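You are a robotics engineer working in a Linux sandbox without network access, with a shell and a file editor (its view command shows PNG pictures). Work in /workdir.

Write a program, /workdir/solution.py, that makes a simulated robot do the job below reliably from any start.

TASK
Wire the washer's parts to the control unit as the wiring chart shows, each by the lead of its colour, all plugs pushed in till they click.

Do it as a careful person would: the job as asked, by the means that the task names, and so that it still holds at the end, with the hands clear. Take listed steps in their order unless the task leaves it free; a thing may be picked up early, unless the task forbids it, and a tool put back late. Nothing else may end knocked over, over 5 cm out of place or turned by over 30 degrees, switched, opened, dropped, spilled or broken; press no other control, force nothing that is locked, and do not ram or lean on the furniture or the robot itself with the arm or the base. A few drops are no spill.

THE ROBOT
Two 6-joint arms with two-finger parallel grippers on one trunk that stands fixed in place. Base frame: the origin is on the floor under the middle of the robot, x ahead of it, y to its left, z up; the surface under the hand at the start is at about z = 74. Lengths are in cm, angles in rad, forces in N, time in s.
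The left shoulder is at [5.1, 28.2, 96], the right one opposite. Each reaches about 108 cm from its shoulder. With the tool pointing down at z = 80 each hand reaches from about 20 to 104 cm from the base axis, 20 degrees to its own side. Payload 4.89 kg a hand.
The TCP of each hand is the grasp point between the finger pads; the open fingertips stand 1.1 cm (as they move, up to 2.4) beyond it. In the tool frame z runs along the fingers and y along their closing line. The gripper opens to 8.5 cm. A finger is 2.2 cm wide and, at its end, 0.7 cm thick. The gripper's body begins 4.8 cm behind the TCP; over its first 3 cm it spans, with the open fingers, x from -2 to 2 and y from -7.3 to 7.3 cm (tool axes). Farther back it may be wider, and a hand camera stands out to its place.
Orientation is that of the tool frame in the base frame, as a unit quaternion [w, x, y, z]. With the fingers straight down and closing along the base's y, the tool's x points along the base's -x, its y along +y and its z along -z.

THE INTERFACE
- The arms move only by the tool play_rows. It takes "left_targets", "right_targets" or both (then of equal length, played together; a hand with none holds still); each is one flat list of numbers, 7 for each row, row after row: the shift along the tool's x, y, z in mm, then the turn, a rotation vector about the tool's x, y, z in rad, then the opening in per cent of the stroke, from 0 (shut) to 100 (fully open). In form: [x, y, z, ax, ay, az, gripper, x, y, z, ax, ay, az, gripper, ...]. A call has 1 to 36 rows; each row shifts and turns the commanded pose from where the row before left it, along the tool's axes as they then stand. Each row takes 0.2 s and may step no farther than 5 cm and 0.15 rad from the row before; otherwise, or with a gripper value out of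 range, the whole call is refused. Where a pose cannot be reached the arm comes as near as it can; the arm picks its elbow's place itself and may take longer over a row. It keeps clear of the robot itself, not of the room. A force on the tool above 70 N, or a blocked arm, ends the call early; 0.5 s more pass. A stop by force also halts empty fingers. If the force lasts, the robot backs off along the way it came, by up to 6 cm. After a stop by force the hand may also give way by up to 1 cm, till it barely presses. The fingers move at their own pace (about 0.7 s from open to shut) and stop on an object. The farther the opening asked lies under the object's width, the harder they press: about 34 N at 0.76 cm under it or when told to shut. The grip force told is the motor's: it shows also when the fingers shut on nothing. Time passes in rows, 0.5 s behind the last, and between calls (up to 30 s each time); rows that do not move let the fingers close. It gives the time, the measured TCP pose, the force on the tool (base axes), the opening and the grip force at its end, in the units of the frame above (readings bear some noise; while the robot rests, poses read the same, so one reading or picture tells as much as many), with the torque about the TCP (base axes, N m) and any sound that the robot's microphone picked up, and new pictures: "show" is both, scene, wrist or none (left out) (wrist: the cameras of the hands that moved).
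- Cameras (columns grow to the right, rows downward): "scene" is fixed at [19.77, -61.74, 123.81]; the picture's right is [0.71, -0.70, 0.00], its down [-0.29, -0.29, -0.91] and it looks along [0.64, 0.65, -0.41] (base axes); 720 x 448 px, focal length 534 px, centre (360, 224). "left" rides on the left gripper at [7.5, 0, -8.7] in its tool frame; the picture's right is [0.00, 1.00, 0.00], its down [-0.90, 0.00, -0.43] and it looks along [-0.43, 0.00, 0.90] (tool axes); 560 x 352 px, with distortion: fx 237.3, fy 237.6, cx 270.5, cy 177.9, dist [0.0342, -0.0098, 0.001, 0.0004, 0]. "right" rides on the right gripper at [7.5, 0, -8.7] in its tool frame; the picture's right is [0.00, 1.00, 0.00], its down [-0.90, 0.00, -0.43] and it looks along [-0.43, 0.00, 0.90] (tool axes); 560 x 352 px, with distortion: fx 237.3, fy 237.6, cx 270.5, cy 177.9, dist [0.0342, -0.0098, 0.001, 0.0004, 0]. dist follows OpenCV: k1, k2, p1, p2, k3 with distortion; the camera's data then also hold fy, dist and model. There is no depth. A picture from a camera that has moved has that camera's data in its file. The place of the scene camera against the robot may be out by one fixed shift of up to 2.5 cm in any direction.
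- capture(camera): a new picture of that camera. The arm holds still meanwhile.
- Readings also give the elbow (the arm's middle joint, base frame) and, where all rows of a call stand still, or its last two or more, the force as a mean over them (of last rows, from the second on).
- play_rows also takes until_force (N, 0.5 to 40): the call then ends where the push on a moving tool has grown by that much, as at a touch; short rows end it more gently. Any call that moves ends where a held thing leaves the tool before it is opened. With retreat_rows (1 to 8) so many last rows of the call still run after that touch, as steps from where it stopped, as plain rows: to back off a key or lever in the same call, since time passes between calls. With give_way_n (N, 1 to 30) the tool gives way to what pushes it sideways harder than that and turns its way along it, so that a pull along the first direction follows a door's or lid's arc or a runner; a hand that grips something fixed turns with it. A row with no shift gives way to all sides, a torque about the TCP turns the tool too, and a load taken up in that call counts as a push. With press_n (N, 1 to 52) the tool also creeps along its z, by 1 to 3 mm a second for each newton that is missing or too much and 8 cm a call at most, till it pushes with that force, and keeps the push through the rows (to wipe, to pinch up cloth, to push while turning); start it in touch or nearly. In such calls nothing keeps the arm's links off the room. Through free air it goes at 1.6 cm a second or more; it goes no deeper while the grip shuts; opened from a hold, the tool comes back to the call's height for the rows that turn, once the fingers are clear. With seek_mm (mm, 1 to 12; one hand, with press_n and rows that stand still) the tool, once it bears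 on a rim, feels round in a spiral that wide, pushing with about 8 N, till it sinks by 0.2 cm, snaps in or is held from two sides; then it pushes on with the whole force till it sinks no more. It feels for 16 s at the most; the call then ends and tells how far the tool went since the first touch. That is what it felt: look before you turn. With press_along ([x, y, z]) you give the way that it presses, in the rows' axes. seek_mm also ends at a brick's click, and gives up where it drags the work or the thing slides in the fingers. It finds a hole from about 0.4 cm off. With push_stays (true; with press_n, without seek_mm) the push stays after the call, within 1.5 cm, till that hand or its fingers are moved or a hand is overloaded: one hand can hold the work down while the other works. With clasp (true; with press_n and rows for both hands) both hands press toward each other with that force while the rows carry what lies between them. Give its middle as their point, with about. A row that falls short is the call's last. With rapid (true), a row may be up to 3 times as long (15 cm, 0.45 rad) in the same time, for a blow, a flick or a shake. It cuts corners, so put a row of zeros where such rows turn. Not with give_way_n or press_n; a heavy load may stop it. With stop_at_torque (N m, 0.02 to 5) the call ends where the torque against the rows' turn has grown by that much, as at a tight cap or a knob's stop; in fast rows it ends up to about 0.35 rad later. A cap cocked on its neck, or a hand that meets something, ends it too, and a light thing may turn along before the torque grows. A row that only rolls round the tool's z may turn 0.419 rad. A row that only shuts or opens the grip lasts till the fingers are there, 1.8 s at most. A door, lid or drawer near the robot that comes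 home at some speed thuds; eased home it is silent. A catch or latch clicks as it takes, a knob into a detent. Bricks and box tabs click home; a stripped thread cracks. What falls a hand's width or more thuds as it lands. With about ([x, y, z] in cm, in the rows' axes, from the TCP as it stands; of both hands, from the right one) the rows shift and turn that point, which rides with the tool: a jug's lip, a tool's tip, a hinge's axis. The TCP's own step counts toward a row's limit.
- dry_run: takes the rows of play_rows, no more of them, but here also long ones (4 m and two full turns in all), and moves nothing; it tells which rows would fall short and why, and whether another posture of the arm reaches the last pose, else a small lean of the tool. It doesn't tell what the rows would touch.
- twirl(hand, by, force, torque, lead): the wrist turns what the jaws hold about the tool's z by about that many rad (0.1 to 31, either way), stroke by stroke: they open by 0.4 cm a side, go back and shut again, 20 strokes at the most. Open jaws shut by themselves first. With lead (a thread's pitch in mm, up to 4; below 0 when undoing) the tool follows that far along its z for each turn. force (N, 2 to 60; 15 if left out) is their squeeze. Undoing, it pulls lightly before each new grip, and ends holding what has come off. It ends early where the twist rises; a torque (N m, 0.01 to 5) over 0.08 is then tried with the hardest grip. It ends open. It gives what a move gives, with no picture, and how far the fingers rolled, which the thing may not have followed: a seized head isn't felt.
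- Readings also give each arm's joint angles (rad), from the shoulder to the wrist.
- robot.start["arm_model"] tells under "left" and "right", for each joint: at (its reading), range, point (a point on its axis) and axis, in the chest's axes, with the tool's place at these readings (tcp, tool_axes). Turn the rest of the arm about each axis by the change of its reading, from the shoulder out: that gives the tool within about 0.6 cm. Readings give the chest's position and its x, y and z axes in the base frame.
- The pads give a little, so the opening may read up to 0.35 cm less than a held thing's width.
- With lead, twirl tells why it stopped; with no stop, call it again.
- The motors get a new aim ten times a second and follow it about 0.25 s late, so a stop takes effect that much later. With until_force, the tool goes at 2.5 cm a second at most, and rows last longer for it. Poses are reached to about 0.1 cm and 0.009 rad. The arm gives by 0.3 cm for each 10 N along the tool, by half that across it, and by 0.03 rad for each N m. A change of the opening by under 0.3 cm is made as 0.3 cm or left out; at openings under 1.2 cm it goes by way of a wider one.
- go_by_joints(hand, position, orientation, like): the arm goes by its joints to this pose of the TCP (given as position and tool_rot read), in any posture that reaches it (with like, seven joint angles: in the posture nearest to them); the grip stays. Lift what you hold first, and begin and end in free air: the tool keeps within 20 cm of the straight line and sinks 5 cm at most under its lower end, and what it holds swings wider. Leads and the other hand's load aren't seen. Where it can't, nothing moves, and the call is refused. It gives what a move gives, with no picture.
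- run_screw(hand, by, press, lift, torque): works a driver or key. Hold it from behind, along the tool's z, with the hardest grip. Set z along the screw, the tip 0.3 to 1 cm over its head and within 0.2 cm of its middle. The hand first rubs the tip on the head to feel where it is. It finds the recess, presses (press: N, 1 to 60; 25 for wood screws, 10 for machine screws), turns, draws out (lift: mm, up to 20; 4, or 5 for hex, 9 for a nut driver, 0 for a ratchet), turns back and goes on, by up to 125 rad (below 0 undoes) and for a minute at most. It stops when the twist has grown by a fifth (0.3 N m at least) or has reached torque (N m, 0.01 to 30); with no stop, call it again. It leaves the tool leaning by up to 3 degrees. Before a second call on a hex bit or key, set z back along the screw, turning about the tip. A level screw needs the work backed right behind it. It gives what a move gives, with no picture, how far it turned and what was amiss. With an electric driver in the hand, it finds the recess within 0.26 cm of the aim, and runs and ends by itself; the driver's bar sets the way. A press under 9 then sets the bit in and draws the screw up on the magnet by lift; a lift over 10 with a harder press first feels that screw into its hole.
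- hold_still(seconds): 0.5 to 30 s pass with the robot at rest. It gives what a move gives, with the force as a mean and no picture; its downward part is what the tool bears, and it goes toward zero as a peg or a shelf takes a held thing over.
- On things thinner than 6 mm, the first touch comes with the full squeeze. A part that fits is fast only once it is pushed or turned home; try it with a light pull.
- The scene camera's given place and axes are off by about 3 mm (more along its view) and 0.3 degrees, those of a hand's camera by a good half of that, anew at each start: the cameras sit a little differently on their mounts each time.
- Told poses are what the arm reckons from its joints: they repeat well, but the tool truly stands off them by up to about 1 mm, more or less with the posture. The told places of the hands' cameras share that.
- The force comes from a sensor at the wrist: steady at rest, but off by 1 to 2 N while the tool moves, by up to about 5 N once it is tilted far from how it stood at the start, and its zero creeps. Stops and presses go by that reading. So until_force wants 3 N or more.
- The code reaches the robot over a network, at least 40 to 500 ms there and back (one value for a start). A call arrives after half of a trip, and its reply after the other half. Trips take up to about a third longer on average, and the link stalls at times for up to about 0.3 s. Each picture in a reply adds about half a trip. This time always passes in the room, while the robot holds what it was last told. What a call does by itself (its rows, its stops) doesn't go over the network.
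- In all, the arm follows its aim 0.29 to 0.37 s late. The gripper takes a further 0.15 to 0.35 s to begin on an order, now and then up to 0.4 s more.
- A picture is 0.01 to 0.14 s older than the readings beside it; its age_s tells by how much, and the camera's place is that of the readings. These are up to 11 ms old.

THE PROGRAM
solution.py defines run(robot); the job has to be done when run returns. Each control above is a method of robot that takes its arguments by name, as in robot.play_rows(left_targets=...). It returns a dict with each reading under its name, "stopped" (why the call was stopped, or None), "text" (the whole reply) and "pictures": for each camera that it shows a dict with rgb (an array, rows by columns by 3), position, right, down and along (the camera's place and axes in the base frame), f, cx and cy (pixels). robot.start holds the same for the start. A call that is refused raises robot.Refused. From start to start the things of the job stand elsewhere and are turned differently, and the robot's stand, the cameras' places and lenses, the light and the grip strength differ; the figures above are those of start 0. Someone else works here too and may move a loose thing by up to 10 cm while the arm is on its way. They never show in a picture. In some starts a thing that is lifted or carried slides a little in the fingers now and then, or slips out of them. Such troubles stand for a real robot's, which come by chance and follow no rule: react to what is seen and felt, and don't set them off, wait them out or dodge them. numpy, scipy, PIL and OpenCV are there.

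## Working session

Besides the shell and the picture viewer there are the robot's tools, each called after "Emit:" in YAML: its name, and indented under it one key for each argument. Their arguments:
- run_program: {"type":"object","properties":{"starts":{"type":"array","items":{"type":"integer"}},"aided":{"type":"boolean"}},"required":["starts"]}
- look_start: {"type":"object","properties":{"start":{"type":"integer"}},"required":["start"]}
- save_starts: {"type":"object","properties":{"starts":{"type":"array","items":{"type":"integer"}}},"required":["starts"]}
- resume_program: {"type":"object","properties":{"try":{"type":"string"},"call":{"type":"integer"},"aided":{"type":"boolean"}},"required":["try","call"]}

Start 0 reads:
time: 0.0
left_position: [61.99, 24.98, 105.88]
left_tool_rot: [0.0, 0.0, 1.0, 0.0]
left_wrist_force: [0.0, 0.0, 0.0]
left_torque: [0.0, 0.0, 0.0]
left_opening: 8.52
left_gripper_force: 0.0
left_joint angles: [0.065, 0.201, 0.0, 1.564, 1.765, 1.571, 0.065]
left_elbow: [14.42, 40.8, 137.61]
right_position: [62.87, -39.59, 113.08]
right_tool_rot: [0.0, 0.0, 1.0, -0.001]
right_wrist_force: [0.0, 0.0, 0.0]
right_torque: [0.0, 0.0, 0.0]
right_opening: 8.52
right_gripper_force: 0.2
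right_joint angles: [-0.194, 0.145, 0.0, 1.447, 1.592, 1.573, -0.195]
right_elbow: [12.1, -42.51, 138.11]
chest position: [-0.01, -0.0, 95.99]
chest axes: [[1.0, 0.0, 0.0], [0.0, 1.0, 0.0], [0.0, 0.0, 1.0]]
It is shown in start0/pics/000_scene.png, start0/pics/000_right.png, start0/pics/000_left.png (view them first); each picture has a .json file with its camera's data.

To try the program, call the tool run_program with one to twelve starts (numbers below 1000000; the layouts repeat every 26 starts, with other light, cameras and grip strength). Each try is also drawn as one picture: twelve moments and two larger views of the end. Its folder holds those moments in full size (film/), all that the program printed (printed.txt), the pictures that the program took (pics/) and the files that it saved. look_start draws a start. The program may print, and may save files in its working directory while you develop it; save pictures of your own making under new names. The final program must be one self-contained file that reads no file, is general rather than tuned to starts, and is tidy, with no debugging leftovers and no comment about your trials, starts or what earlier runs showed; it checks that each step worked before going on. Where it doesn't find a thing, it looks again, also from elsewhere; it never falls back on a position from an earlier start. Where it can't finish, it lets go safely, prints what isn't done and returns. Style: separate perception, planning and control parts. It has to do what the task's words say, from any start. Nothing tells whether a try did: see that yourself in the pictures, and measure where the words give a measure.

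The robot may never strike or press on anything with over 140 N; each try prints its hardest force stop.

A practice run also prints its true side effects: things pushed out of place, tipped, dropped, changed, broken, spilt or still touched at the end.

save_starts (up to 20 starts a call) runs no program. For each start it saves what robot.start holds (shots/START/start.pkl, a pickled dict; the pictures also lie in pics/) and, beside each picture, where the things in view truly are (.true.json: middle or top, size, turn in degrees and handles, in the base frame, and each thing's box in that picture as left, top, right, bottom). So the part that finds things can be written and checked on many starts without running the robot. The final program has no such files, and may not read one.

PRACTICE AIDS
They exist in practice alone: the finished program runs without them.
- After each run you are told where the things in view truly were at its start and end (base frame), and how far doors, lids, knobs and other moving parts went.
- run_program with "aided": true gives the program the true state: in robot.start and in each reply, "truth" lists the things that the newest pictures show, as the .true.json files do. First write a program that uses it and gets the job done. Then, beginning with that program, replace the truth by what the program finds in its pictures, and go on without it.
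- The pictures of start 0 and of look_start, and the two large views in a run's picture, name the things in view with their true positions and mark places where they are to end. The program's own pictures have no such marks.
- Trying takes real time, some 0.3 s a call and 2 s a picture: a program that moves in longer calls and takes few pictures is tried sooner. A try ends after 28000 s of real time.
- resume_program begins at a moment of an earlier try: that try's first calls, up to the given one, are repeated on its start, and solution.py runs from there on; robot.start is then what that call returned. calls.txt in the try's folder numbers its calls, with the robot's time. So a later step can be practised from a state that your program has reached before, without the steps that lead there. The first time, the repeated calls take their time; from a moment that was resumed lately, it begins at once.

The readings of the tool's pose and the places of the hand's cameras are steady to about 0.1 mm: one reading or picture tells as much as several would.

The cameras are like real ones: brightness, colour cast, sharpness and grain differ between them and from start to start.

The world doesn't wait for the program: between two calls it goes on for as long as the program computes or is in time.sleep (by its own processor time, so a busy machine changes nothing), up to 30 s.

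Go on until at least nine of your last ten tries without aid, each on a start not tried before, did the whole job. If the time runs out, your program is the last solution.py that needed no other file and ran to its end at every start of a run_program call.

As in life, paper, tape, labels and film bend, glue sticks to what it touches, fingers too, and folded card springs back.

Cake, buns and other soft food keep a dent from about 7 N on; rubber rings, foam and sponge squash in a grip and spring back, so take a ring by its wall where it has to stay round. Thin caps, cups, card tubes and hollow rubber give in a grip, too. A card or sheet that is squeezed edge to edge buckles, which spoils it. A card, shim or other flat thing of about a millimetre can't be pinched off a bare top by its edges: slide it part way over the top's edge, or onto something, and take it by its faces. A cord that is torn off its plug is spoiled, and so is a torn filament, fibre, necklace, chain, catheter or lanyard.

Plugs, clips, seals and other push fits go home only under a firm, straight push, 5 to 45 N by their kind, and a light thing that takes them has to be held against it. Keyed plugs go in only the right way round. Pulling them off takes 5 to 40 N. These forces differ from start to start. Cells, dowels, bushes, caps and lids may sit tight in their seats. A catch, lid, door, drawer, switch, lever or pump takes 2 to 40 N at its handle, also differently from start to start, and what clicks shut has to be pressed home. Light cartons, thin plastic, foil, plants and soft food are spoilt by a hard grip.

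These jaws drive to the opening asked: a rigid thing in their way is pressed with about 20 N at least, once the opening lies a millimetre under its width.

```bash
cd /workdir; ls -laR . | head -50; cat start0/pics/*.json; nproc; free -g; python3 -c "import cv2, scipy, numpy; print(cv2.__version__, scipy.__version__, numpy.__version__)"; pip list 2>/dev/null
```

```text
.:
total 16
drwxr-xr-x  4 agent agent 4096 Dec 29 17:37 .
drwxr-xr-x 22 root  root  4096 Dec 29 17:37 ..
drwxr-xr-x  2 agent agent 4096 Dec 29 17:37 pics
drwxr-xr-x  3 agent agent 4096 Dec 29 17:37 start0

./pics:
total 8
drwxr-xr-x 2 agent agent 4096 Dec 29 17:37 .
drwxr-xr-x 4 agent agent 4096 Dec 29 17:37 ..

./start0:
total 12
drwxr-xr-x 3 agent agent 4096 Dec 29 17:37 .
drwxr-xr-x 4 agent agent 4096 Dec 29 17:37 ..
drwxr-xr-x 2 agent agent 4096 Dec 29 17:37 pics

./start0/pics:
total 1108
drwxr-xr-x 2 agent agent   4096 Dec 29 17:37 .
drwxr-xr-x 3 agent agent   4096 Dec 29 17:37 ..
-rw-r--r-- 1 agent agent    270 Jan  1  1970 000_left.json
-rw-r--r-- 1 agent agent 275200 Jan  1  1970 000_left.png
-rw-r--r-- 1 agent agent    273 Jan  1  1970 000_right.json
-rw-r--r-- 1 agent agent 242835 Jan  1  1970 000_right.png
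-rw-r--r-- 1 agent agent    195 Jan  1  1970 000_scene.json
-rw-r--r-- 1 agent agent 589515 Jan  1  1970 000_scene.png
{"position": [54.49, 24.98, 114.6], "right": [0.0006, 1.0, -0.0004], "down": [0.9026, -0.0004, 0.4304], "along": [0.4304, -0.0006, -0.9026], "f": 237.3, "cx": 270.5, "cy": 177.9, "fy": 237.6, "dist": [0.0342, -0.0098, 0.001, 0.0004, 0], "model": "radial", "age_s": 0.03}{"position": [55.35, -39.56, 121.86], "right": [-0.0002, 1.0, -0.0023], "down": [0.9023, 0.0012, 0.4312], "along": [0.4312, -0.0021, -0.9023], "f": 237.3, "cx": 270.5, "cy": 177.9, "fy": 237.6, "dist": [0.0342, -0.0098, 0.001, 0.0004, 0], "model": "radial", "age_s": 0.041}{"position": [19.77, -61.74, 123.81], "right": [0.712, -0.7022, 0.0], "down": [-0.2872, -0.2913, -0.9125], "along": [0.6408, 0.6497, -0.4091], "f": 534.1, "cx": 360.0, "cy": 224.0, "age_s": 0.09}2
               total        used        free      shared  buff/cache   available
Mem:               3           0           3           0           0           3
Swap:              0           0           0
4.12.0 1.16.1 2.3.5
```

View /workdir/start0/pics/000_scene.png

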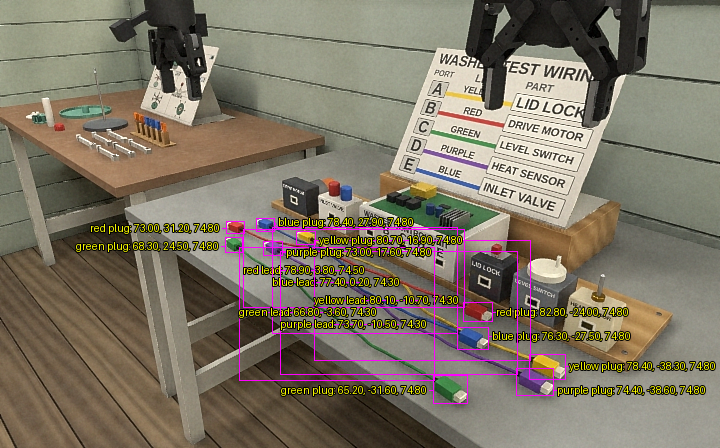

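View /workdir/start0/pics/000_right.png

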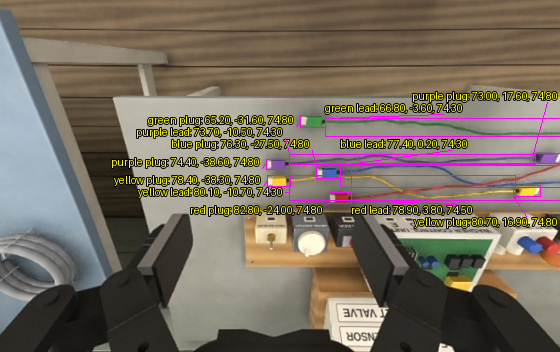

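View /workdir/start0/pics/000_left.png

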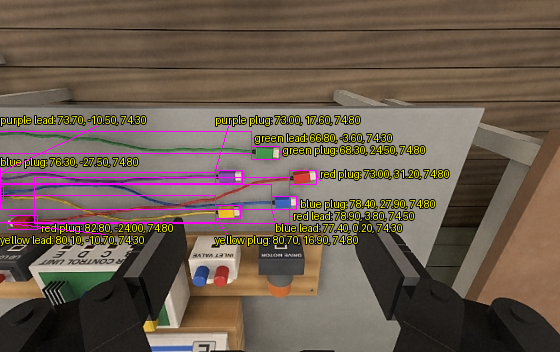

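Emit:
save_starts:
  starts: [0,1,2,3,4,5,6,7,8,9,10,11,12,13,14,15,16,17,18,19]

```text
shots/0: start.pkl, pics/000_scene.true.json, pics/000_right.true.json, pics/000_left.true.json
shots/1: start.pkl, pics/000_scene.true.json, pics/000_right.true.json, pics/000_left.true.json
shots/2: start.pkl, pics/000_scene.true.json, pics/000_right.true.json, pics/000_left.true.json
shots/3: start.pkl, pics/000_scene.true.json, pics/000_right.true.json, pics/000_left.true.json
shots/4: start.pkl, pics/000_scene.true.json, pics/000_right.true.json, pics/000_left.true.json
shots/5: start.pkl, pics/000_scene.true.json, pics/000_right.true.json, pics/000_left.true.json
shots/6: start.pkl, pics/000_scene.true.json, pics/000_right.true.json, pics/000_left.true.json
shots/7: start.pkl, pics/000_scene.true.json, pics/000_right.true.json, pics/000_left.true.json
shots/8: start.pkl, pics/000_scene.true.json, pics/000_right.true.json, pics/000_left.true.json
shots/9: start.pkl, pics/000_scene.true.json, pics/000_right.true.json, pics/000_left.true.json
shots/10: start.pkl, pics/000_scene.true.json, pics/000_right.true.json, pics/000_left.true.json
shots/11: start.pkl, pics/000_scene.true.json, pics/000_right.true.json, pics/000_left.true.json
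shots/12: start.pkl, pics/000_scene.true.json, pics/000_right.true.json, pics/000_left.true.json
shots/13: start.pkl, pics/000_scene.true.json, pics/000_right.true.json, pics/000_left.true.json
shots/14: start.pkl, pics/000_scene.true.json, pics/000_right.true.json, pics/000_left.true.json
shots/15: start.pkl, pics/000_scene.true.json, pics/000_right.true.json, pics/000_left.true.json
shots/16: start.pkl, pics/000_scene.true.json, pics/000_right.true.json, pics/000_left.true.json
shots/17: start.pkl, pics/000_scene.true.json, pics/000_right.true.json, pics/000_left.true.json
shots/18: start.pkl, pics/000_scene.true.json, pics/000_right.true.json, pics/000_left.true.json
shots/19: start.pkl, pics/000_scene.true.json, pics/000_right.true.json, pics/000_left.true.json
```

Emit:
save_starts:
  starts: [20,21,22,23,24,25,26,27,52]

```text
shots/20: start.pkl, pics/000_scene.true.json, pics/000_right.true.json, pics/000_left.true.json
shots/21: start.pkl, pics/000_scene.true.json, pics/000_right.true.json, pics/000_left.true.json
shots/22: start.pkl, pics/000_scene.true.json, pics/000_right.true.json, pics/000_left.true.json
shots/23: start.pkl, pics/000_scene.true.json, pics/000_right.true.json, pics/000_left.true.json
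shots/24: start.pkl, pics/000_scene.true.json, pics/000_right.true.json, pics/000_left.true.json
shots/25: start.pkl, pics/000_scene.true.json, pics/000_right.true.json, pics/000_left.true.json
shots/26: start.pkl, pics/000_scene.true.json, pics/000_right.true.json, pics/000_left.true.json
shots/27: start.pkl, pics/000_scene.true.json, pics/000_right.true.json, pics/000_left.true.json
shots/52: start.pkl, pics/000_scene.true.json, pics/000_right.true.json, pics/000_left.true.json
```

```bash
cd /workdir; ls shots/0 shots/0/pics; cat shots/0/pics/000_scene.true.json; echo; cat shots/0/pics/000_left.true.json; python3 -c "
import pickle
d=pickle.load(open('shots/0/start.pkl','rb'))
for k,v in d.items():
    if k=='pictures':
        for c,p in v.items(): print(c,{a:(b if a!='rgb' else b.shape) for a,b in p.items()})
    else: print(k,':',v)
"
```

```text
shots/0:
pics
start.pkl

shots/0/pics:
000_left.json
000_left.png
000_left.true.json
000_right.json
000_right.png
000_right.true.json
000_scene.json
000_scene.png
000_scene.true.json
{"time_s": 0.0, "things": [{"name": "red lead", "centre": [78.9, 3.8, 74.5], "corners": [[73.4, 28.7, 74.8], [73.4, 28.7, 74.8], [82.7, -21.4, 74.8], [82.7, -21.4, 74.8]], "top_z": 74.8, "box": [243, 229, 464, 307]}, {"name": "red plug", "centre": [73.0, 31.2, 74.8], "size": [1.9, 1.6, 4.0], "yaw": 9.0, "tilt": 90, "foot_top_z": [74.0, 75.6], "box": [226, 221, 244, 233]}, {"name": "red plug", "centre": [82.8, -24.0, 74.8], "size": [1.9, 1.6, 4.0], "yaw": -178.0, "tilt": 90, "foot_top_z": [74.0, 75.6], "box": [463, 302, 492, 321]}, {"name": "blue lead", "centre": [77.4, 0.2, 74.3], "corners": [[78.6, 25.3, 74.8], [76.2, -24.9, 74.8], [76.2, -24.9, 74.8], [78.6, 25.3, 74.8]], "top_z": 74.8, "box": [272, 227, 457, 333]}, {"name": "blue plug", "centre":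 [78.4, 27.9, 74.8], "size": [1.9, 1.6, 4.0], "yaw": 4.0, "tilt": 90, "foot_top_z": [74.0, 75.6], "box": [256, 218, 274, 231]}, {"name": "blue plug", "centre": [76.3, -27.5, 74.8], "size": [1.9, 1.6, 4.0], "yaw": -178.0, "tilt": 90, "foot_top_z": [74.0, 75.6], "box": [457, 327, 488, 349]}, {"name": "yellow lead", "centre": [80.1, -10.7, 74.3], "corners": [[80.8, 14.3, 74.8], [78.3, -35.7, 74.8], [78.3, -35.7, 74.8], [80.8, 14.3, 74.8]], "top_z": 74.8, "box": [314, 240, 530, 360]}, {"name": "yellow plug", "centre": [80.7, 16.9, 74.8], "size": [1.9, 1.6, 4.0], "yaw": 3.0, "tilt": 90, "foot_top_z": [74.0, 75.6], "box": [296, 231, 315, 244]}, {"name": "yellow plug", "centre": [78.4, -38.3, 74.8], "size": [1.9, 1.6, 4.0], "yaw": -177.0, "tilt": 90, "foot_top_z": [74.0, 75.6], "box": [529, 354, 565, 379]}, {"name": "green lead", "centre": [66.8, -3.6, 74.3], "corners": [[68.2, 21.9, 74.8], [65.3, -29.0, 74.8], [65.3, -29.0, 74.8], [68.2, 21.9, 74.8]], "top_z": 74.8, "box": [239, 247, 434, 380]}, {"name": "green plug", "centre": [68.3, 24.5, 74.8], "size": [1.9, 1.6, 4.0], "yaw": -3.0, "tilt": 90, "foot_top_z": [74.0, 75.6], "box": [225, 237, 242, 252]}, {"name": "green plug", "centre": [65.2, -31.6, 74.8], "size": [1.9, 1.6, 4.0], "yaw": 177.0, "tilt": 90, "foot_top_z": [74.0, 75.6], "box": [433, 375, 467, 403]}, {"name": "purple lead", "centre": [73.7, -10.5, 74.3], "corners": [[73.0, 15.0, 74.8], [73.0, 15.0, 74.8], [74.3, -36.0, 74.8], [74.3, -36.0, 74.8]], "top_z": 74.8, "box": [280, 251, 517, 374]}, {"name": "purple plug", "centre": [73.0, 17.6, 74.8], "size": [1.9, 1.6, 4.0], "yaw": 1.0, "tilt": 90, "foot_top_z": [74.0, 75.6], "box": [263, 241, 282, 255]}, {"name": "purple plug", "centre": [74.4, -38.6, 74.8], "size": [1.9, 1.6, 4.0], "yaw": -179.0, "tilt": 90, "foot_top_z":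 [74.0, 75.6], "box": [516, 368, 553, 395]}]}
{"time_s": 0.0, "things": [{"name": "red lead", "centre": [78.9, 3.8, 74.5], "corners": [[73.4, 28.7, 74.8], [73.4, 28.7, 74.8], [82.7, -21.4, 74.8], [82.7, -21.4, 74.8]], "top_z": 74.8, "box": [34, 177, 289, 223]}, {"name": "red plug", "centre": [73.0, 31.2, 74.8], "size": [1.9, 1.6, 4.0], "yaw": 9.0, "tilt": 90, "foot_top_z": [74.0, 75.6], "box": [289, 170, 316, 184]}, {"name": "red plug", "centre": [82.8, -24.0, 74.8], "size": [1.9, 1.6, 4.0], "yaw": -178.0, "tilt": 90, "foot_top_z": [74.0, 75.6], "box": [7, 215, 37, 229]}, {"name": "blue lead", "centre": [77.4, 0.2, 74.3], "corners": [[78.6, 25.3, 74.8], [76.2, -24.9, 74.8], [76.2, -24.9, 74.8], [78.6, 25.3, 74.8]], "top_z": 74.8, "box": [0, 184, 271, 209]}, {"name": "blue plug", "centre": [78.4, 27.9, 74.8], "size": [1.9, 1.6, 4.0], "yaw": 4.0, "tilt": 90, "foot_top_z": [74.0, 75.6], "box": [271, 196, 296, 209]}, {"name": "blue plug", "centre": [76.3, -27.5, 74.8], "size": [1.9, 1.6, 4.0], "yaw": -178.0, "tilt": 90, "foot_top_z": [74.0, 75.6], "box": [-21, 186, 3, 200]}, {"name": "yellow lead", "centre": [80.1, -10.7, 74.3], "corners": [[80.8, 14.3, 74.8], [78.3, -35.7, 74.8], [78.3, -35.7, 74.8], [80.8, 14.3, 74.8]], "top_z": 74.8, "box": [-4, 195, 215, 222]}, {"name": "yellow plug", "centre": [80.7, 16.9, 74.8], "size": [1.9, 1.6, 4.0], "yaw": 3.0, "tilt": 90, "foot_top_z": [74.0, 75.6], "box": [215, 205, 240, 218]}, {"name": "yellow plug", "centre": [78.4, -38.3, 74.8], "size": [1.9, 1.6, 4.0], "yaw": -177.0, "tilt": 90, "foot_top_z": [74.0, 75.6]}, {"name": "green lead", "centre": [66.8, -3.6, 74.3], "corners": [[68.2, 21.9, 74.8], [65.3, -29.0, 74.8], [65.3, -29.0, 74.8], [68.2, 21.9, 74.8]], "top_z": 74.8, "box": [-20, 131, 251, 153]}, {"name": "green plug", "centre":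 [68.3, 24.5, 74.8], "size": [1.9, 1.6, 4.0], "yaw": -3.0, "tilt": 90, "foot_top_z": [74.0, 75.6], "box": [251, 146, 279, 159]}, {"name": "green plug", "centre": [65.2, -31.6, 74.8], "size": [1.9, 1.6, 4.0], "yaw": 177.0, "tilt": 90, "foot_top_z": [74.0, 75.6]}, {"name": "purple lead", "centre": [73.7, -10.5, 74.3], "corners": [[73.0, 15.0, 74.8], [73.0, 15.0, 74.8], [74.3, -36.0, 74.8], [74.3, -36.0, 74.8]], "top_z": 74.8, "box": [-21, 172, 215, 183]}, {"name": "purple plug", "centre": [73.0, 17.6, 74.8], "size": [1.9, 1.6, 4.0], "yaw": 1.0, "tilt": 90, "foot_top_z": [74.0, 75.6], "box": [215, 170, 242, 183]}, {"name": "purple plug", "centre": [74.4, -38.6, 74.8], "size": [1.9, 1.6, 4.0], "yaw": -179.0, "tilt": 90, "foot_top_z": [74.0, 75.6]}]}stopped : None
text : time: 0.0
left_position: [61.99, 24.98, 105.88]
left_tool_rot: [0.0, 0.0, 1.0, 0.0]
left_wrist_force: [0.0, 0.0, 0.0]
left_torque: [0.0, 0.0, 0.0]
left_opening: 8.52
left_gripper_force: 0.0
left_joint angles: [0.065, 0.201, 0.0, 1.564, 1.765, 1.571, 0.065]
left_elbow: [14.42, 40.8, 137.61]
right_position: [62.87, -39.59, 113.08]
right_tool_rot: [0.0, 0.0, 1.0, -0.001]
right_wrist_force: [0.0, 0.0, 0.0]
right_torque: [0.0, 0.0, 0.0]
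right_opening: 8.52
right_gripper_force: 0.2
right_joint angles: [-0.194, 0.145, 0.0, 1.447, 1.592, 1.573, -0.195]
right_elbow: [12.1, -42.51, 138.11]
chest position: [-0.01, -0.0, 95.99]
chest axes: [[1.0, 0.0, 0.0], [0.0, 1.0, 0.0], [0.0, 0.0, 1.0]]
time : 0.0
left_position : [61.99, 24.98, 105.88]
left_tool_rot : [0.0, 0.0, 1.0, 0.0]
left_wrist_force : [0.0, 0.0, 0.0]
left_torque : [0.0, 0.0, 0.0]
left_opening : 8.52
left_gripper_force : 0.0
left_joint angles : [0.065, 0.201, 0.0, 1.564, 1.765, 1.571, 0.065]
left_elbow : [14.42, 40.8, 137.61]
right_position : [62.87, -39.59, 113.08]
right_tool_rot : [0.0, 0.0, 1.0, -0.001]
right_wrist_force : [0.0, 0.0, 0.0]
right_torque : [0.0, 0.0, 0.0]
right_opening : 8.52
right_gripper_force : 0.2
right_joint angles : [-0.194, 0.145, 0.0, 1.447, 1.592, 1.573, -0.195]
right_elbow : [12.1, -42.51, 138.11]
chest position : [-0.01, -0.0, 95.99]
chest axes : [[1.0, 0.0, 0.0], [0.0, 1.0, 0.0], [0.0, 0.0, 1.0]]
scene {'position': array([ 19.77, -61.74, 123.81]), 'right': array([ 0.712 , -0.7022,  0.    ]), 'down': array([-0.2872, -0.2913, -0.9125]), 'along': array([ 0.6408,  0.6497, -0.4091]), 'f': 534.1, 'cx': 360.0, 'cy': 224.0, 'age_s': 0.09, 'rgb': (448, 720, 3)}
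right {'position': array([ 55.35, -39.56, 121.86]), 'right': array([-2.0e-04,  1.0e+00, -2.3e-03]), 'down': array([0.9023, 0.0012, 0.4312]), 'along': array([ 0.4312, -0.0021, -0.9023]), 'f': 237.3, 'cx': 270.5, 'cy': 177.9, 'fy': 237.6, 'dist': array([ 0.0342, -0.0098,  0.001 ,  0.0004,  0.    ]), 'model': 'radial', 'age_s': 0.041, 'rgb': (352, 560, 3)}
left {'position': array([ 54.49,  24.98, 114.6 ]), 'right': array([ 6.e-04,  1.e+00, -4.e-04]), 'down': array([ 9.026e-01, -4.000e-04,  4.304e-01]), 'along': array([ 4.304e-01, -6.000e-04, -9.026e-01]), 'f': 237.3, 'cx': 270.5, 'cy': 177.9, 'fy': 237.6, 'dist': array([ 0.0342, -0.0098,  0.001 ,  0.0004,  0.    ]), 'model': 'radial', 'age_s': 0.03, 'rgb': (352, 560, 3)}
arm_model : {'left': {'at': [0.06388, 0.20124, 0.0, 1.56364, 1.76435, 1.57027, 0.06405], 'range': [[-2.96706, 2.96706], [-1.65806, 1.95477], [0.0, 0.0], [0.03491, 2.86234], [-1.15192, 4.76475], [-2.96706, 2.96706], [-3.05433, 3.05433]], 'point': [[6.0, 42.0, 0.0], [5.12, 28.23, 0.0], [5.12, 28.23, 0.0], [14.43, 40.76, 41.64], [52.82, 38.3, 34.09], [52.01, 25.63, 34.09], [61.98, 24.98, 24.09]], 'axis': [[0.0, 0.0, -1.0], [0.0638, 0.998, 0.0], [0.0, 0.0, 0.0], [0.0638, 0.998, 0.0], [-0.0638, -0.998, 0.0], [0.998, -0.0638, -0.0003], [0.0003, 0.0005, 1.0]], 'slides': [False, False, False, False, False, False, False], 'tcp': [61.98, 24.98, 9.88], 'tool_axes': [[-1.0, -0.0002, 0.0003], [-0.0002, 1.0, -0.0005], [-0.0003, -0.0005, -1.0]]}, 'right': {'at': [-0.19426, 0.14434, 0.0, 1.44635, 1.59174, 1.57307, -0.19495], 'range': [[-2.96706, 2.96706], [-1.65806, 1.95477], [0.0, 0.0], [0.03491, 2.86234], [-1.15192, 4.76475], [-2.96706, 2.96706], [-3.05433, 3.05433]], 'point': [[6.0, -42.0, 0.0], [8.66, -28.46, 0.0], [8.66, -28.46, 0.0], [12.14, -42.49, 42.06], [50.59, -50.06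, 41.27], [53.04, -37.6, 41.27], [62.86, -39.56, 31.28]], 'axis': [[0.0, 0.0, 1.0], [0.1931, 0.9812, 0.0], [0.0, 0.0, 0.0], [0.1931, 0.9812, 0.0], [-0.1931, -0.9812, 0.0], [-0.9812, 0.1931, -0.0009], [0.0005, -0.0024, -1.0]], 'slides': [False, False, False, False, False, False, False], 'tcp': [62.87, -39.59, 17.08], 'tool_axes': [[-1.0, -0.0007, -0.0005], [-0.0007, 1.0, -0.0024], [0.0005, -0.0024, -1.0]]}}
```

```bash
cd /workdir; mkdir -p dev view; cat > dev/montage.py <<'E'
import sys, cv2, numpy as np
def montage(files, cols, scale=1.0, crop=None, out='view/m.png', labels=None):
    ims=[]
    for i,f in enumerate(files):
        im=cv2.imread(f) if isinstance(f,str) else f
        if crop: im=im[crop[1]:crop[3],crop[0]:crop[2]]
        im=cv2.resize(im,None,fx=scale,fy=scale,interpolation=cv2.INTER_CUBIC if scale>1 else cv2.INTER_AREA)
        if labels: cv2.putText(im,str(labels[i]),(4,16),0,0.55,(0,255,255),2)
        ims.append(im)
    h=max(i.shape[0] for i in ims); w=max(i.shape[1] for i in ims)
    ims=[cv2.copyMakeBorder(i,0,h-i.shape[0],0,w-i.shape[1],cv2.BORDER_CONSTANT) for i in ims]
    while len(ims)%cols: ims.append(np.zeros_like(ims[0]))
    cv2.imwrite(out,np.vstack([np.hstack(ims[i:i+cols]) for i in range(0,len(ims),cols)]))
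E
python3 -c "
import sys; sys.path.insert(0,'dev')
from montage import *
montage([f'shots/{i}/pics/000_scene.png' for i in range(1,7)],2,1.0,out='view/a.png',labels=range(1,7))
montage([f'shots/0/pics/000_scene.png'],1,3,crop=(200,30,700,420),out='view/b.png')
"
```

```text
(no output)
```

View /workdir/view/a.png

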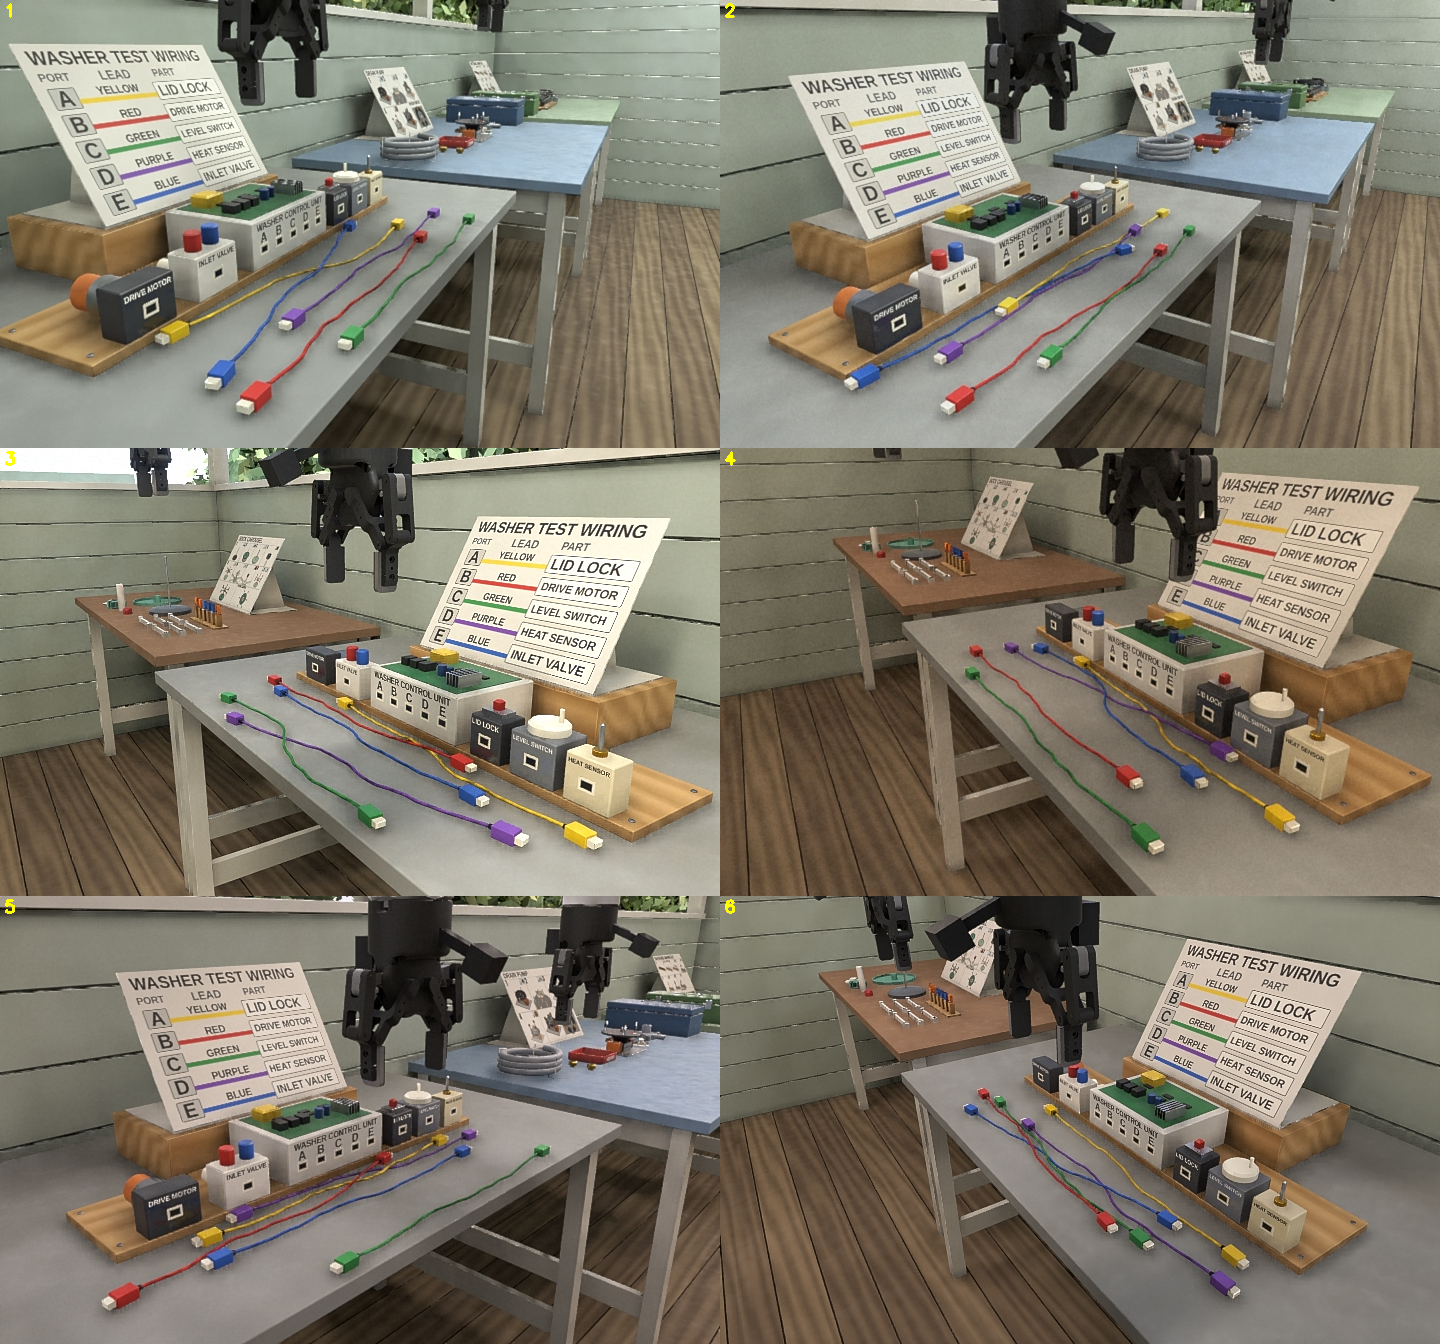

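View /workdir/view/b.png

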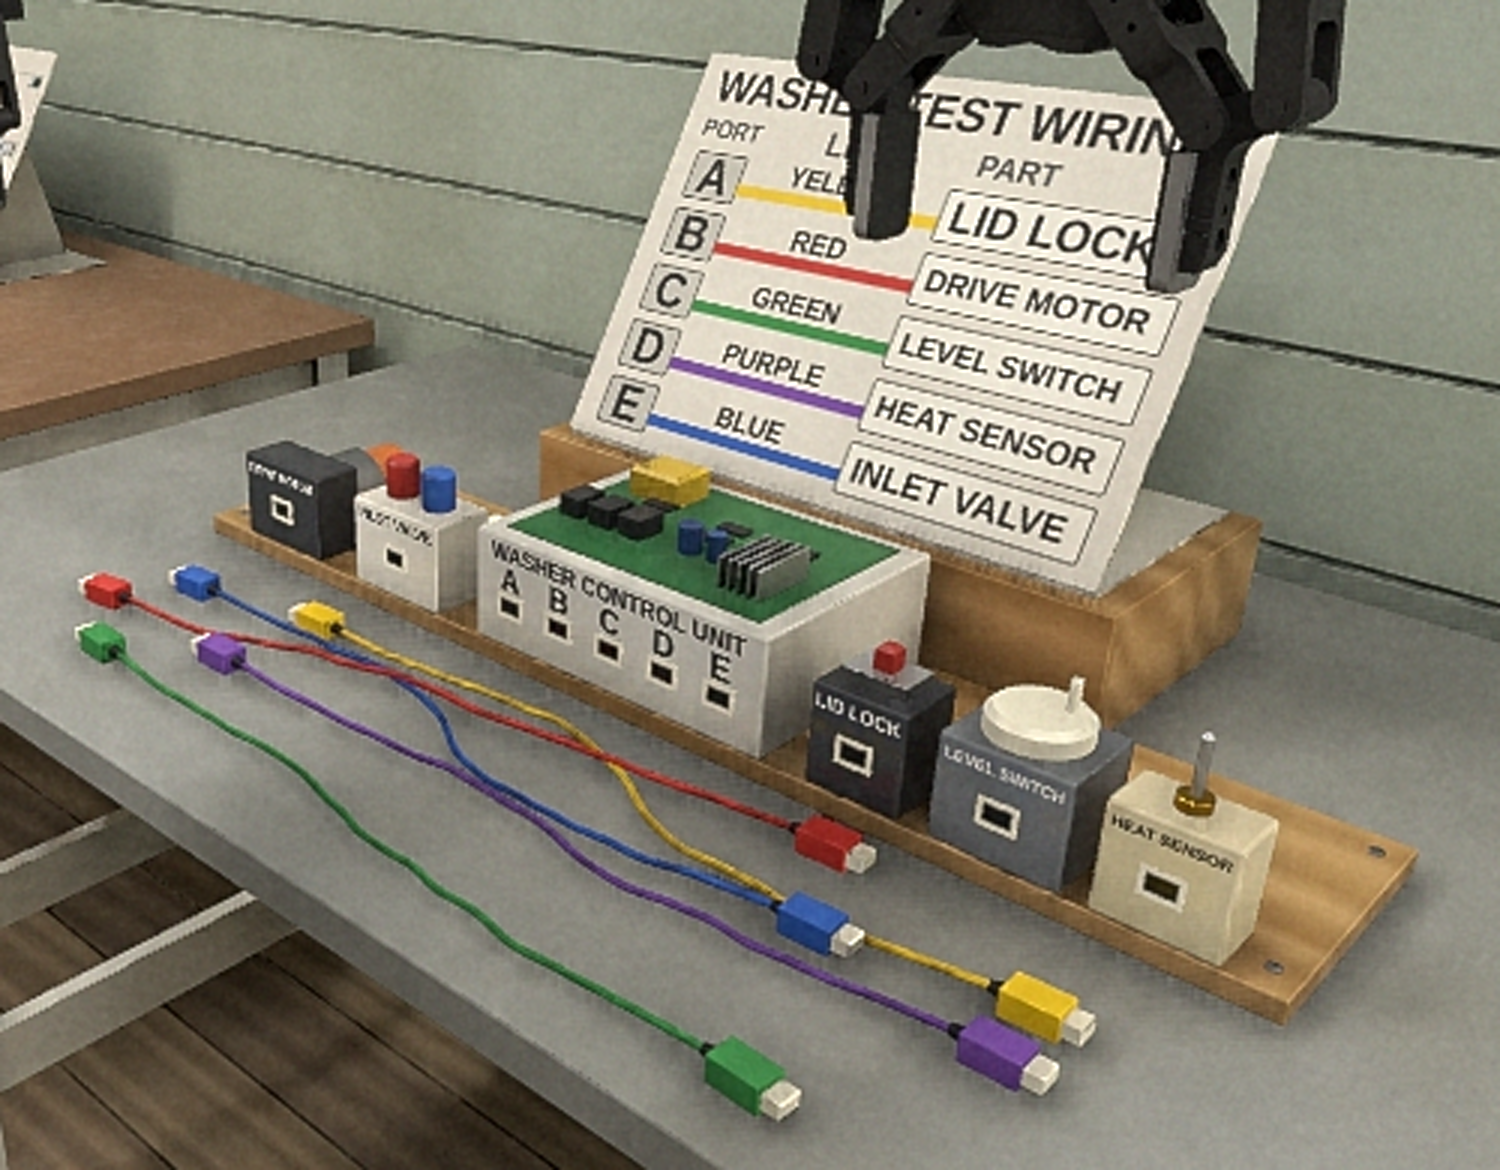

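```bash
cd /workdir; python3 -c "
import sys; sys.path.insert(0,'dev')
from montage import *
montage([f'shots/{i}/pics/000_scene.png' for i in range(7,19)],3,0.85,out='view/a.png',labels=range(7,19))
L=list(range(19,28))+[52]
montage([f'shots/{i}/pics/000_scene.png' for i in L],3,0.85,out='view/b.png',labels=L)
"
python3 - <<'E'
import pickle,json,numpy as np
for s in list(range(28))+[52]:
    d=pickle.load(open(f'/workdir/shots/{s}/start.pkl','rb'))
    P={}
    for c in ['scene','left','right']:
        for t in json.load(open(f'/workdir/shots/{s}/pics/000_{c}.true.json'))['things']:
            if 'plug' in t['name']: P[(t['name'],tuple(t['centre']))]=t
            elif 'lead' not in t['name']: print('other',t)
    a=np.array([k[1] for k in P])
    print(s,d['left_position'],d['right_position'],d['pictures']['scene']['position'],round(d['pictures']['scene']['f']),len(P),a.min(0),a.max(0), round(d['pictures']['left']['f']),round(d['pictures']['right']['f']),d['chest position'])
E
```

```text
0 [61.99, 24.98, 105.88] [62.87, -39.59, 113.08] [ 19.77 -61.74 123.81] 534 10 [ 65.2 -38.6  74.8] [82.8 31.2 74.8] 237 237 [-0.01, -0.0, 95.99]
1 [67.21, 20.41, 104.6] [60.59, -34.72, 112.14] [ 36.93  67.49 109.29] 568 10 [ 64.  -44.9  74.8] [84.8 27.5 74.8] 237 237 [-0.0, -0.01, 96.0]
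2 [67.92, 28.49, 106.01] [53.28, -17.4, 112.2] [ 30.52  80.81 118.42] 546 10 [ 66.8 -35.3  74.8] [84.5 44.8 75.1] 237 237 [0.01, -0.01, 95.99]
3 [54.01, 15.16, 113.8] [60.26, -34.09, 104.19] [ 28.11 -83.07 111.61] 590 10 [ 63.6 -47.9  74.8] [84.5 30.2 74.8] 237 237 [-0.01, -0.01, 95.99]
4 [53.26, 17.43, 113.92] [65.14, -35.09, 105.17] [ 33.25 -78.74 116.88] 577 10 [ 64.3 -42.4  74.8] [85.  29.8 74.8] 237 237 [0.01, 0.0, 96.0]
5 [50.32, 24.48, 104.32] [53.11, -17.86, 104.6] [ 14.68  68.15 118.12] 594 10 [ 63.6 -35.8  74.8] [85.  44.4 74.8] 237 237 [0.0, 0.01, 96.0]
6 [51.11, 23.12, 113.57] [53.37, -16.9, 112.01] [ 30.77 -56.08 129.52] 507 10 [ 67.4 -26.7  74.8] [82.6 48.9 74.8] 237 237 [0.01, 0.02, 96.0]
7 [60.05, 32.13, 112.77] [61.09, -33.17, 110.83] [ 21.3  -66.58 109.21] 546 10 [ 66.5 -35.7  74.8] [83.6 41.4 74.8] 237 237 [-0.0, 0.02, 96.0]
8 [52.88, 18.64, 106.72] [53.06, -18.08, 108.47] [ 17.39  63.66 110.99] 559 10 [ 62.9 -32.5  74.8] [84.9 37.2 74.8] 237 237 [-0.01, 0.01, 95.99]
9 [49.48, 26.21, 111.17] [62.95, -21.33, 110.95] [ 43.61 -75.41 117.37] 495 10 [ 65.1 -34.2  74.8] [82.1 38.4 75.4] 237 237 [0.01, -0.01, 96.0]
10 [53.61, 16.33, 107.61] [50.08, -25.09, 112.5] [ 18.5   65.58 108.03] 615 10 [ 66.6 -42.2  74.8] [84.3 36.9 74.8] 237 237 [-0.0, 0.02, 96.01]
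11 [53.56, 16.55, 108.68] [49.76, -25.77, 107.36] [ 25.45  62.77 111.95] 529 10 [ 61.6 -46.   74.8] [83.5 29.9 75. ] 237 237 [-0.0, -0.01, 96.01]
12 [53.27, 17.45, 108.24] [67.28, -31.2, 104.69] [ 24.68  59.9  124.06] 523 10 [ 66.2 -37.3  74.8] [83.9 32.4 75.3] 237 237 [-0.03, -0.01, 96.01]
13 [53.29, 17.42, 112.1] [51.14, -22.91, 105.18] [ 18.2   59.86 117.04] 520 10 [ 64.7 -38.2  74.8] [85.  34.  74.8] 237 237 [0.01, 0.01, 95.99]
14 [59.48, 19.4, 111.58] [53.14, -17.82, 111.49] [ 35.83  75.4  108.5 ] 568 10 [ 64.9 -33.6  74.8] [84.6 35.  74.8] 237 237 [0.01, -0.0, 96.01]
15 [54.45, 13.31, 103.54] [55.07, -30.9, 114.05] [ 31.92  73.32 120.67] 541 10 [ 65.1 -43.8  74.8] [83.3 37.6 74.8] 237 237 [0.01, -0.0, 96.01]
16 [52.57, 19.55, 110.79] [51.25, -22.5, 113.13] [ 22.03 -73.36 115.31] 563 10 [ 63.2 -42.7  74.8] [84.3 36.5 74.8] 237 237 [0.0, 0.0, 95.99]
17 [58.75, 20.18, 108.59] [57.95, -30.43, 104.19] [ 44.42 -84.98 107.96] 556 10 [ 67.8 -40.6  74.8] [83.1 38.6 74.8] 237 237 [-0.01, -0.0, 96.02]
18 [52.79, 18.87, 107.53] [69.03, -29.11, 105.61] [ 15.2  -68.31 117.14] 615 10 [ 67.6 -43.3  74.8] [85.  41.3 74.8] 237 237 [0.01, -0.01, 96.0]
19 [65.73, 25.04, 104.38] [51.28, -22.66, 108.1] [ 19.4  -63.93 109.6 ] 546 10 [ 65.5 -34.4  74.8] [81.3 40.  74.8] 237 237 [0.0, 0.0, 96.0]
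20 [58.43, 27.49, 105.04] [49.32, -26.67, 107.36] [ 25.01 -66.09 107.44] 563 10 [ 67.3 -31.   74.8] [84.7 37.8 74.8] 237 237 [-0.0, 0.01, 96.01]
21 [65.53, 37.51, 110.19] [65.66, -17.25, 104.21] [ 14.77 -56.92 108.6 ] 607 10 [ 65.  -31.3  74.8] [84.9 43.7 74.8] 237 237 [0.01, -0.01, 95.99]
22 [51.21, 31.35, 104.64] [52.19, -20.37, 113.57] [ 13.03 -49.82 119.04] 573 10 [ 63.7 -28.9  74.8] [84.8 44.5 74.8] 237 237 [-0.0, -0.01, 96.01]
23 [55.48, 28.99, 110.23] [53.41, -17.09, 111.77] [ 15.55  57.7  125.41] 612 10 [ 65.1 -37.5  74.8] [84.7 37.6 74.8] 237 237 [0.0, 0.0, 95.99]
24 [49.92, 25.59, 111.05] [52.73, -18.94, 113.14] [ 35.92  76.3  127.51] 519 10 [ 64.1 -36.8  74.8] [84.7 41.3 74.8] 237 237 [0.0, -0.0, 96.0]
25 [54.89, 28.84, 109.89] [53.26, -17.45, 112.83] [ 27.36 -67.88 131.25] 524 10 [ 66.5 -39.8  74.8] [84.3 44.4 74.8] 237 237 [0.0, 0.01, 96.0]
26 [63.5, 27.47, 109.07] [63.15, -31.1, 107.53] [ 26.67 -70.97 114.17] 610 10 [ 65.2 -38.6  74.8] [82.8 31.2 74.8] 237 237 [-0.01, -0.0, 96.02]
27 [53.13, 17.76, 111.53] [56.24, -38.82, 110.71] [ 18.76  51.77 121.3 ] 559 10 [ 64.  -44.9  74.8] [84.8 27.5 74.8] 237 237 [-0.0, -0.01, 96.0]
52 [54.3, 13.83, 108.42] [51.45, -22.25, 109.3] [ 35.3  -77.41 108.77] 547 10 [ 65.2 -38.6  74.8] [82.8 31.2 74.8] 237 237 [0.0, 0.0, 96.02]
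```

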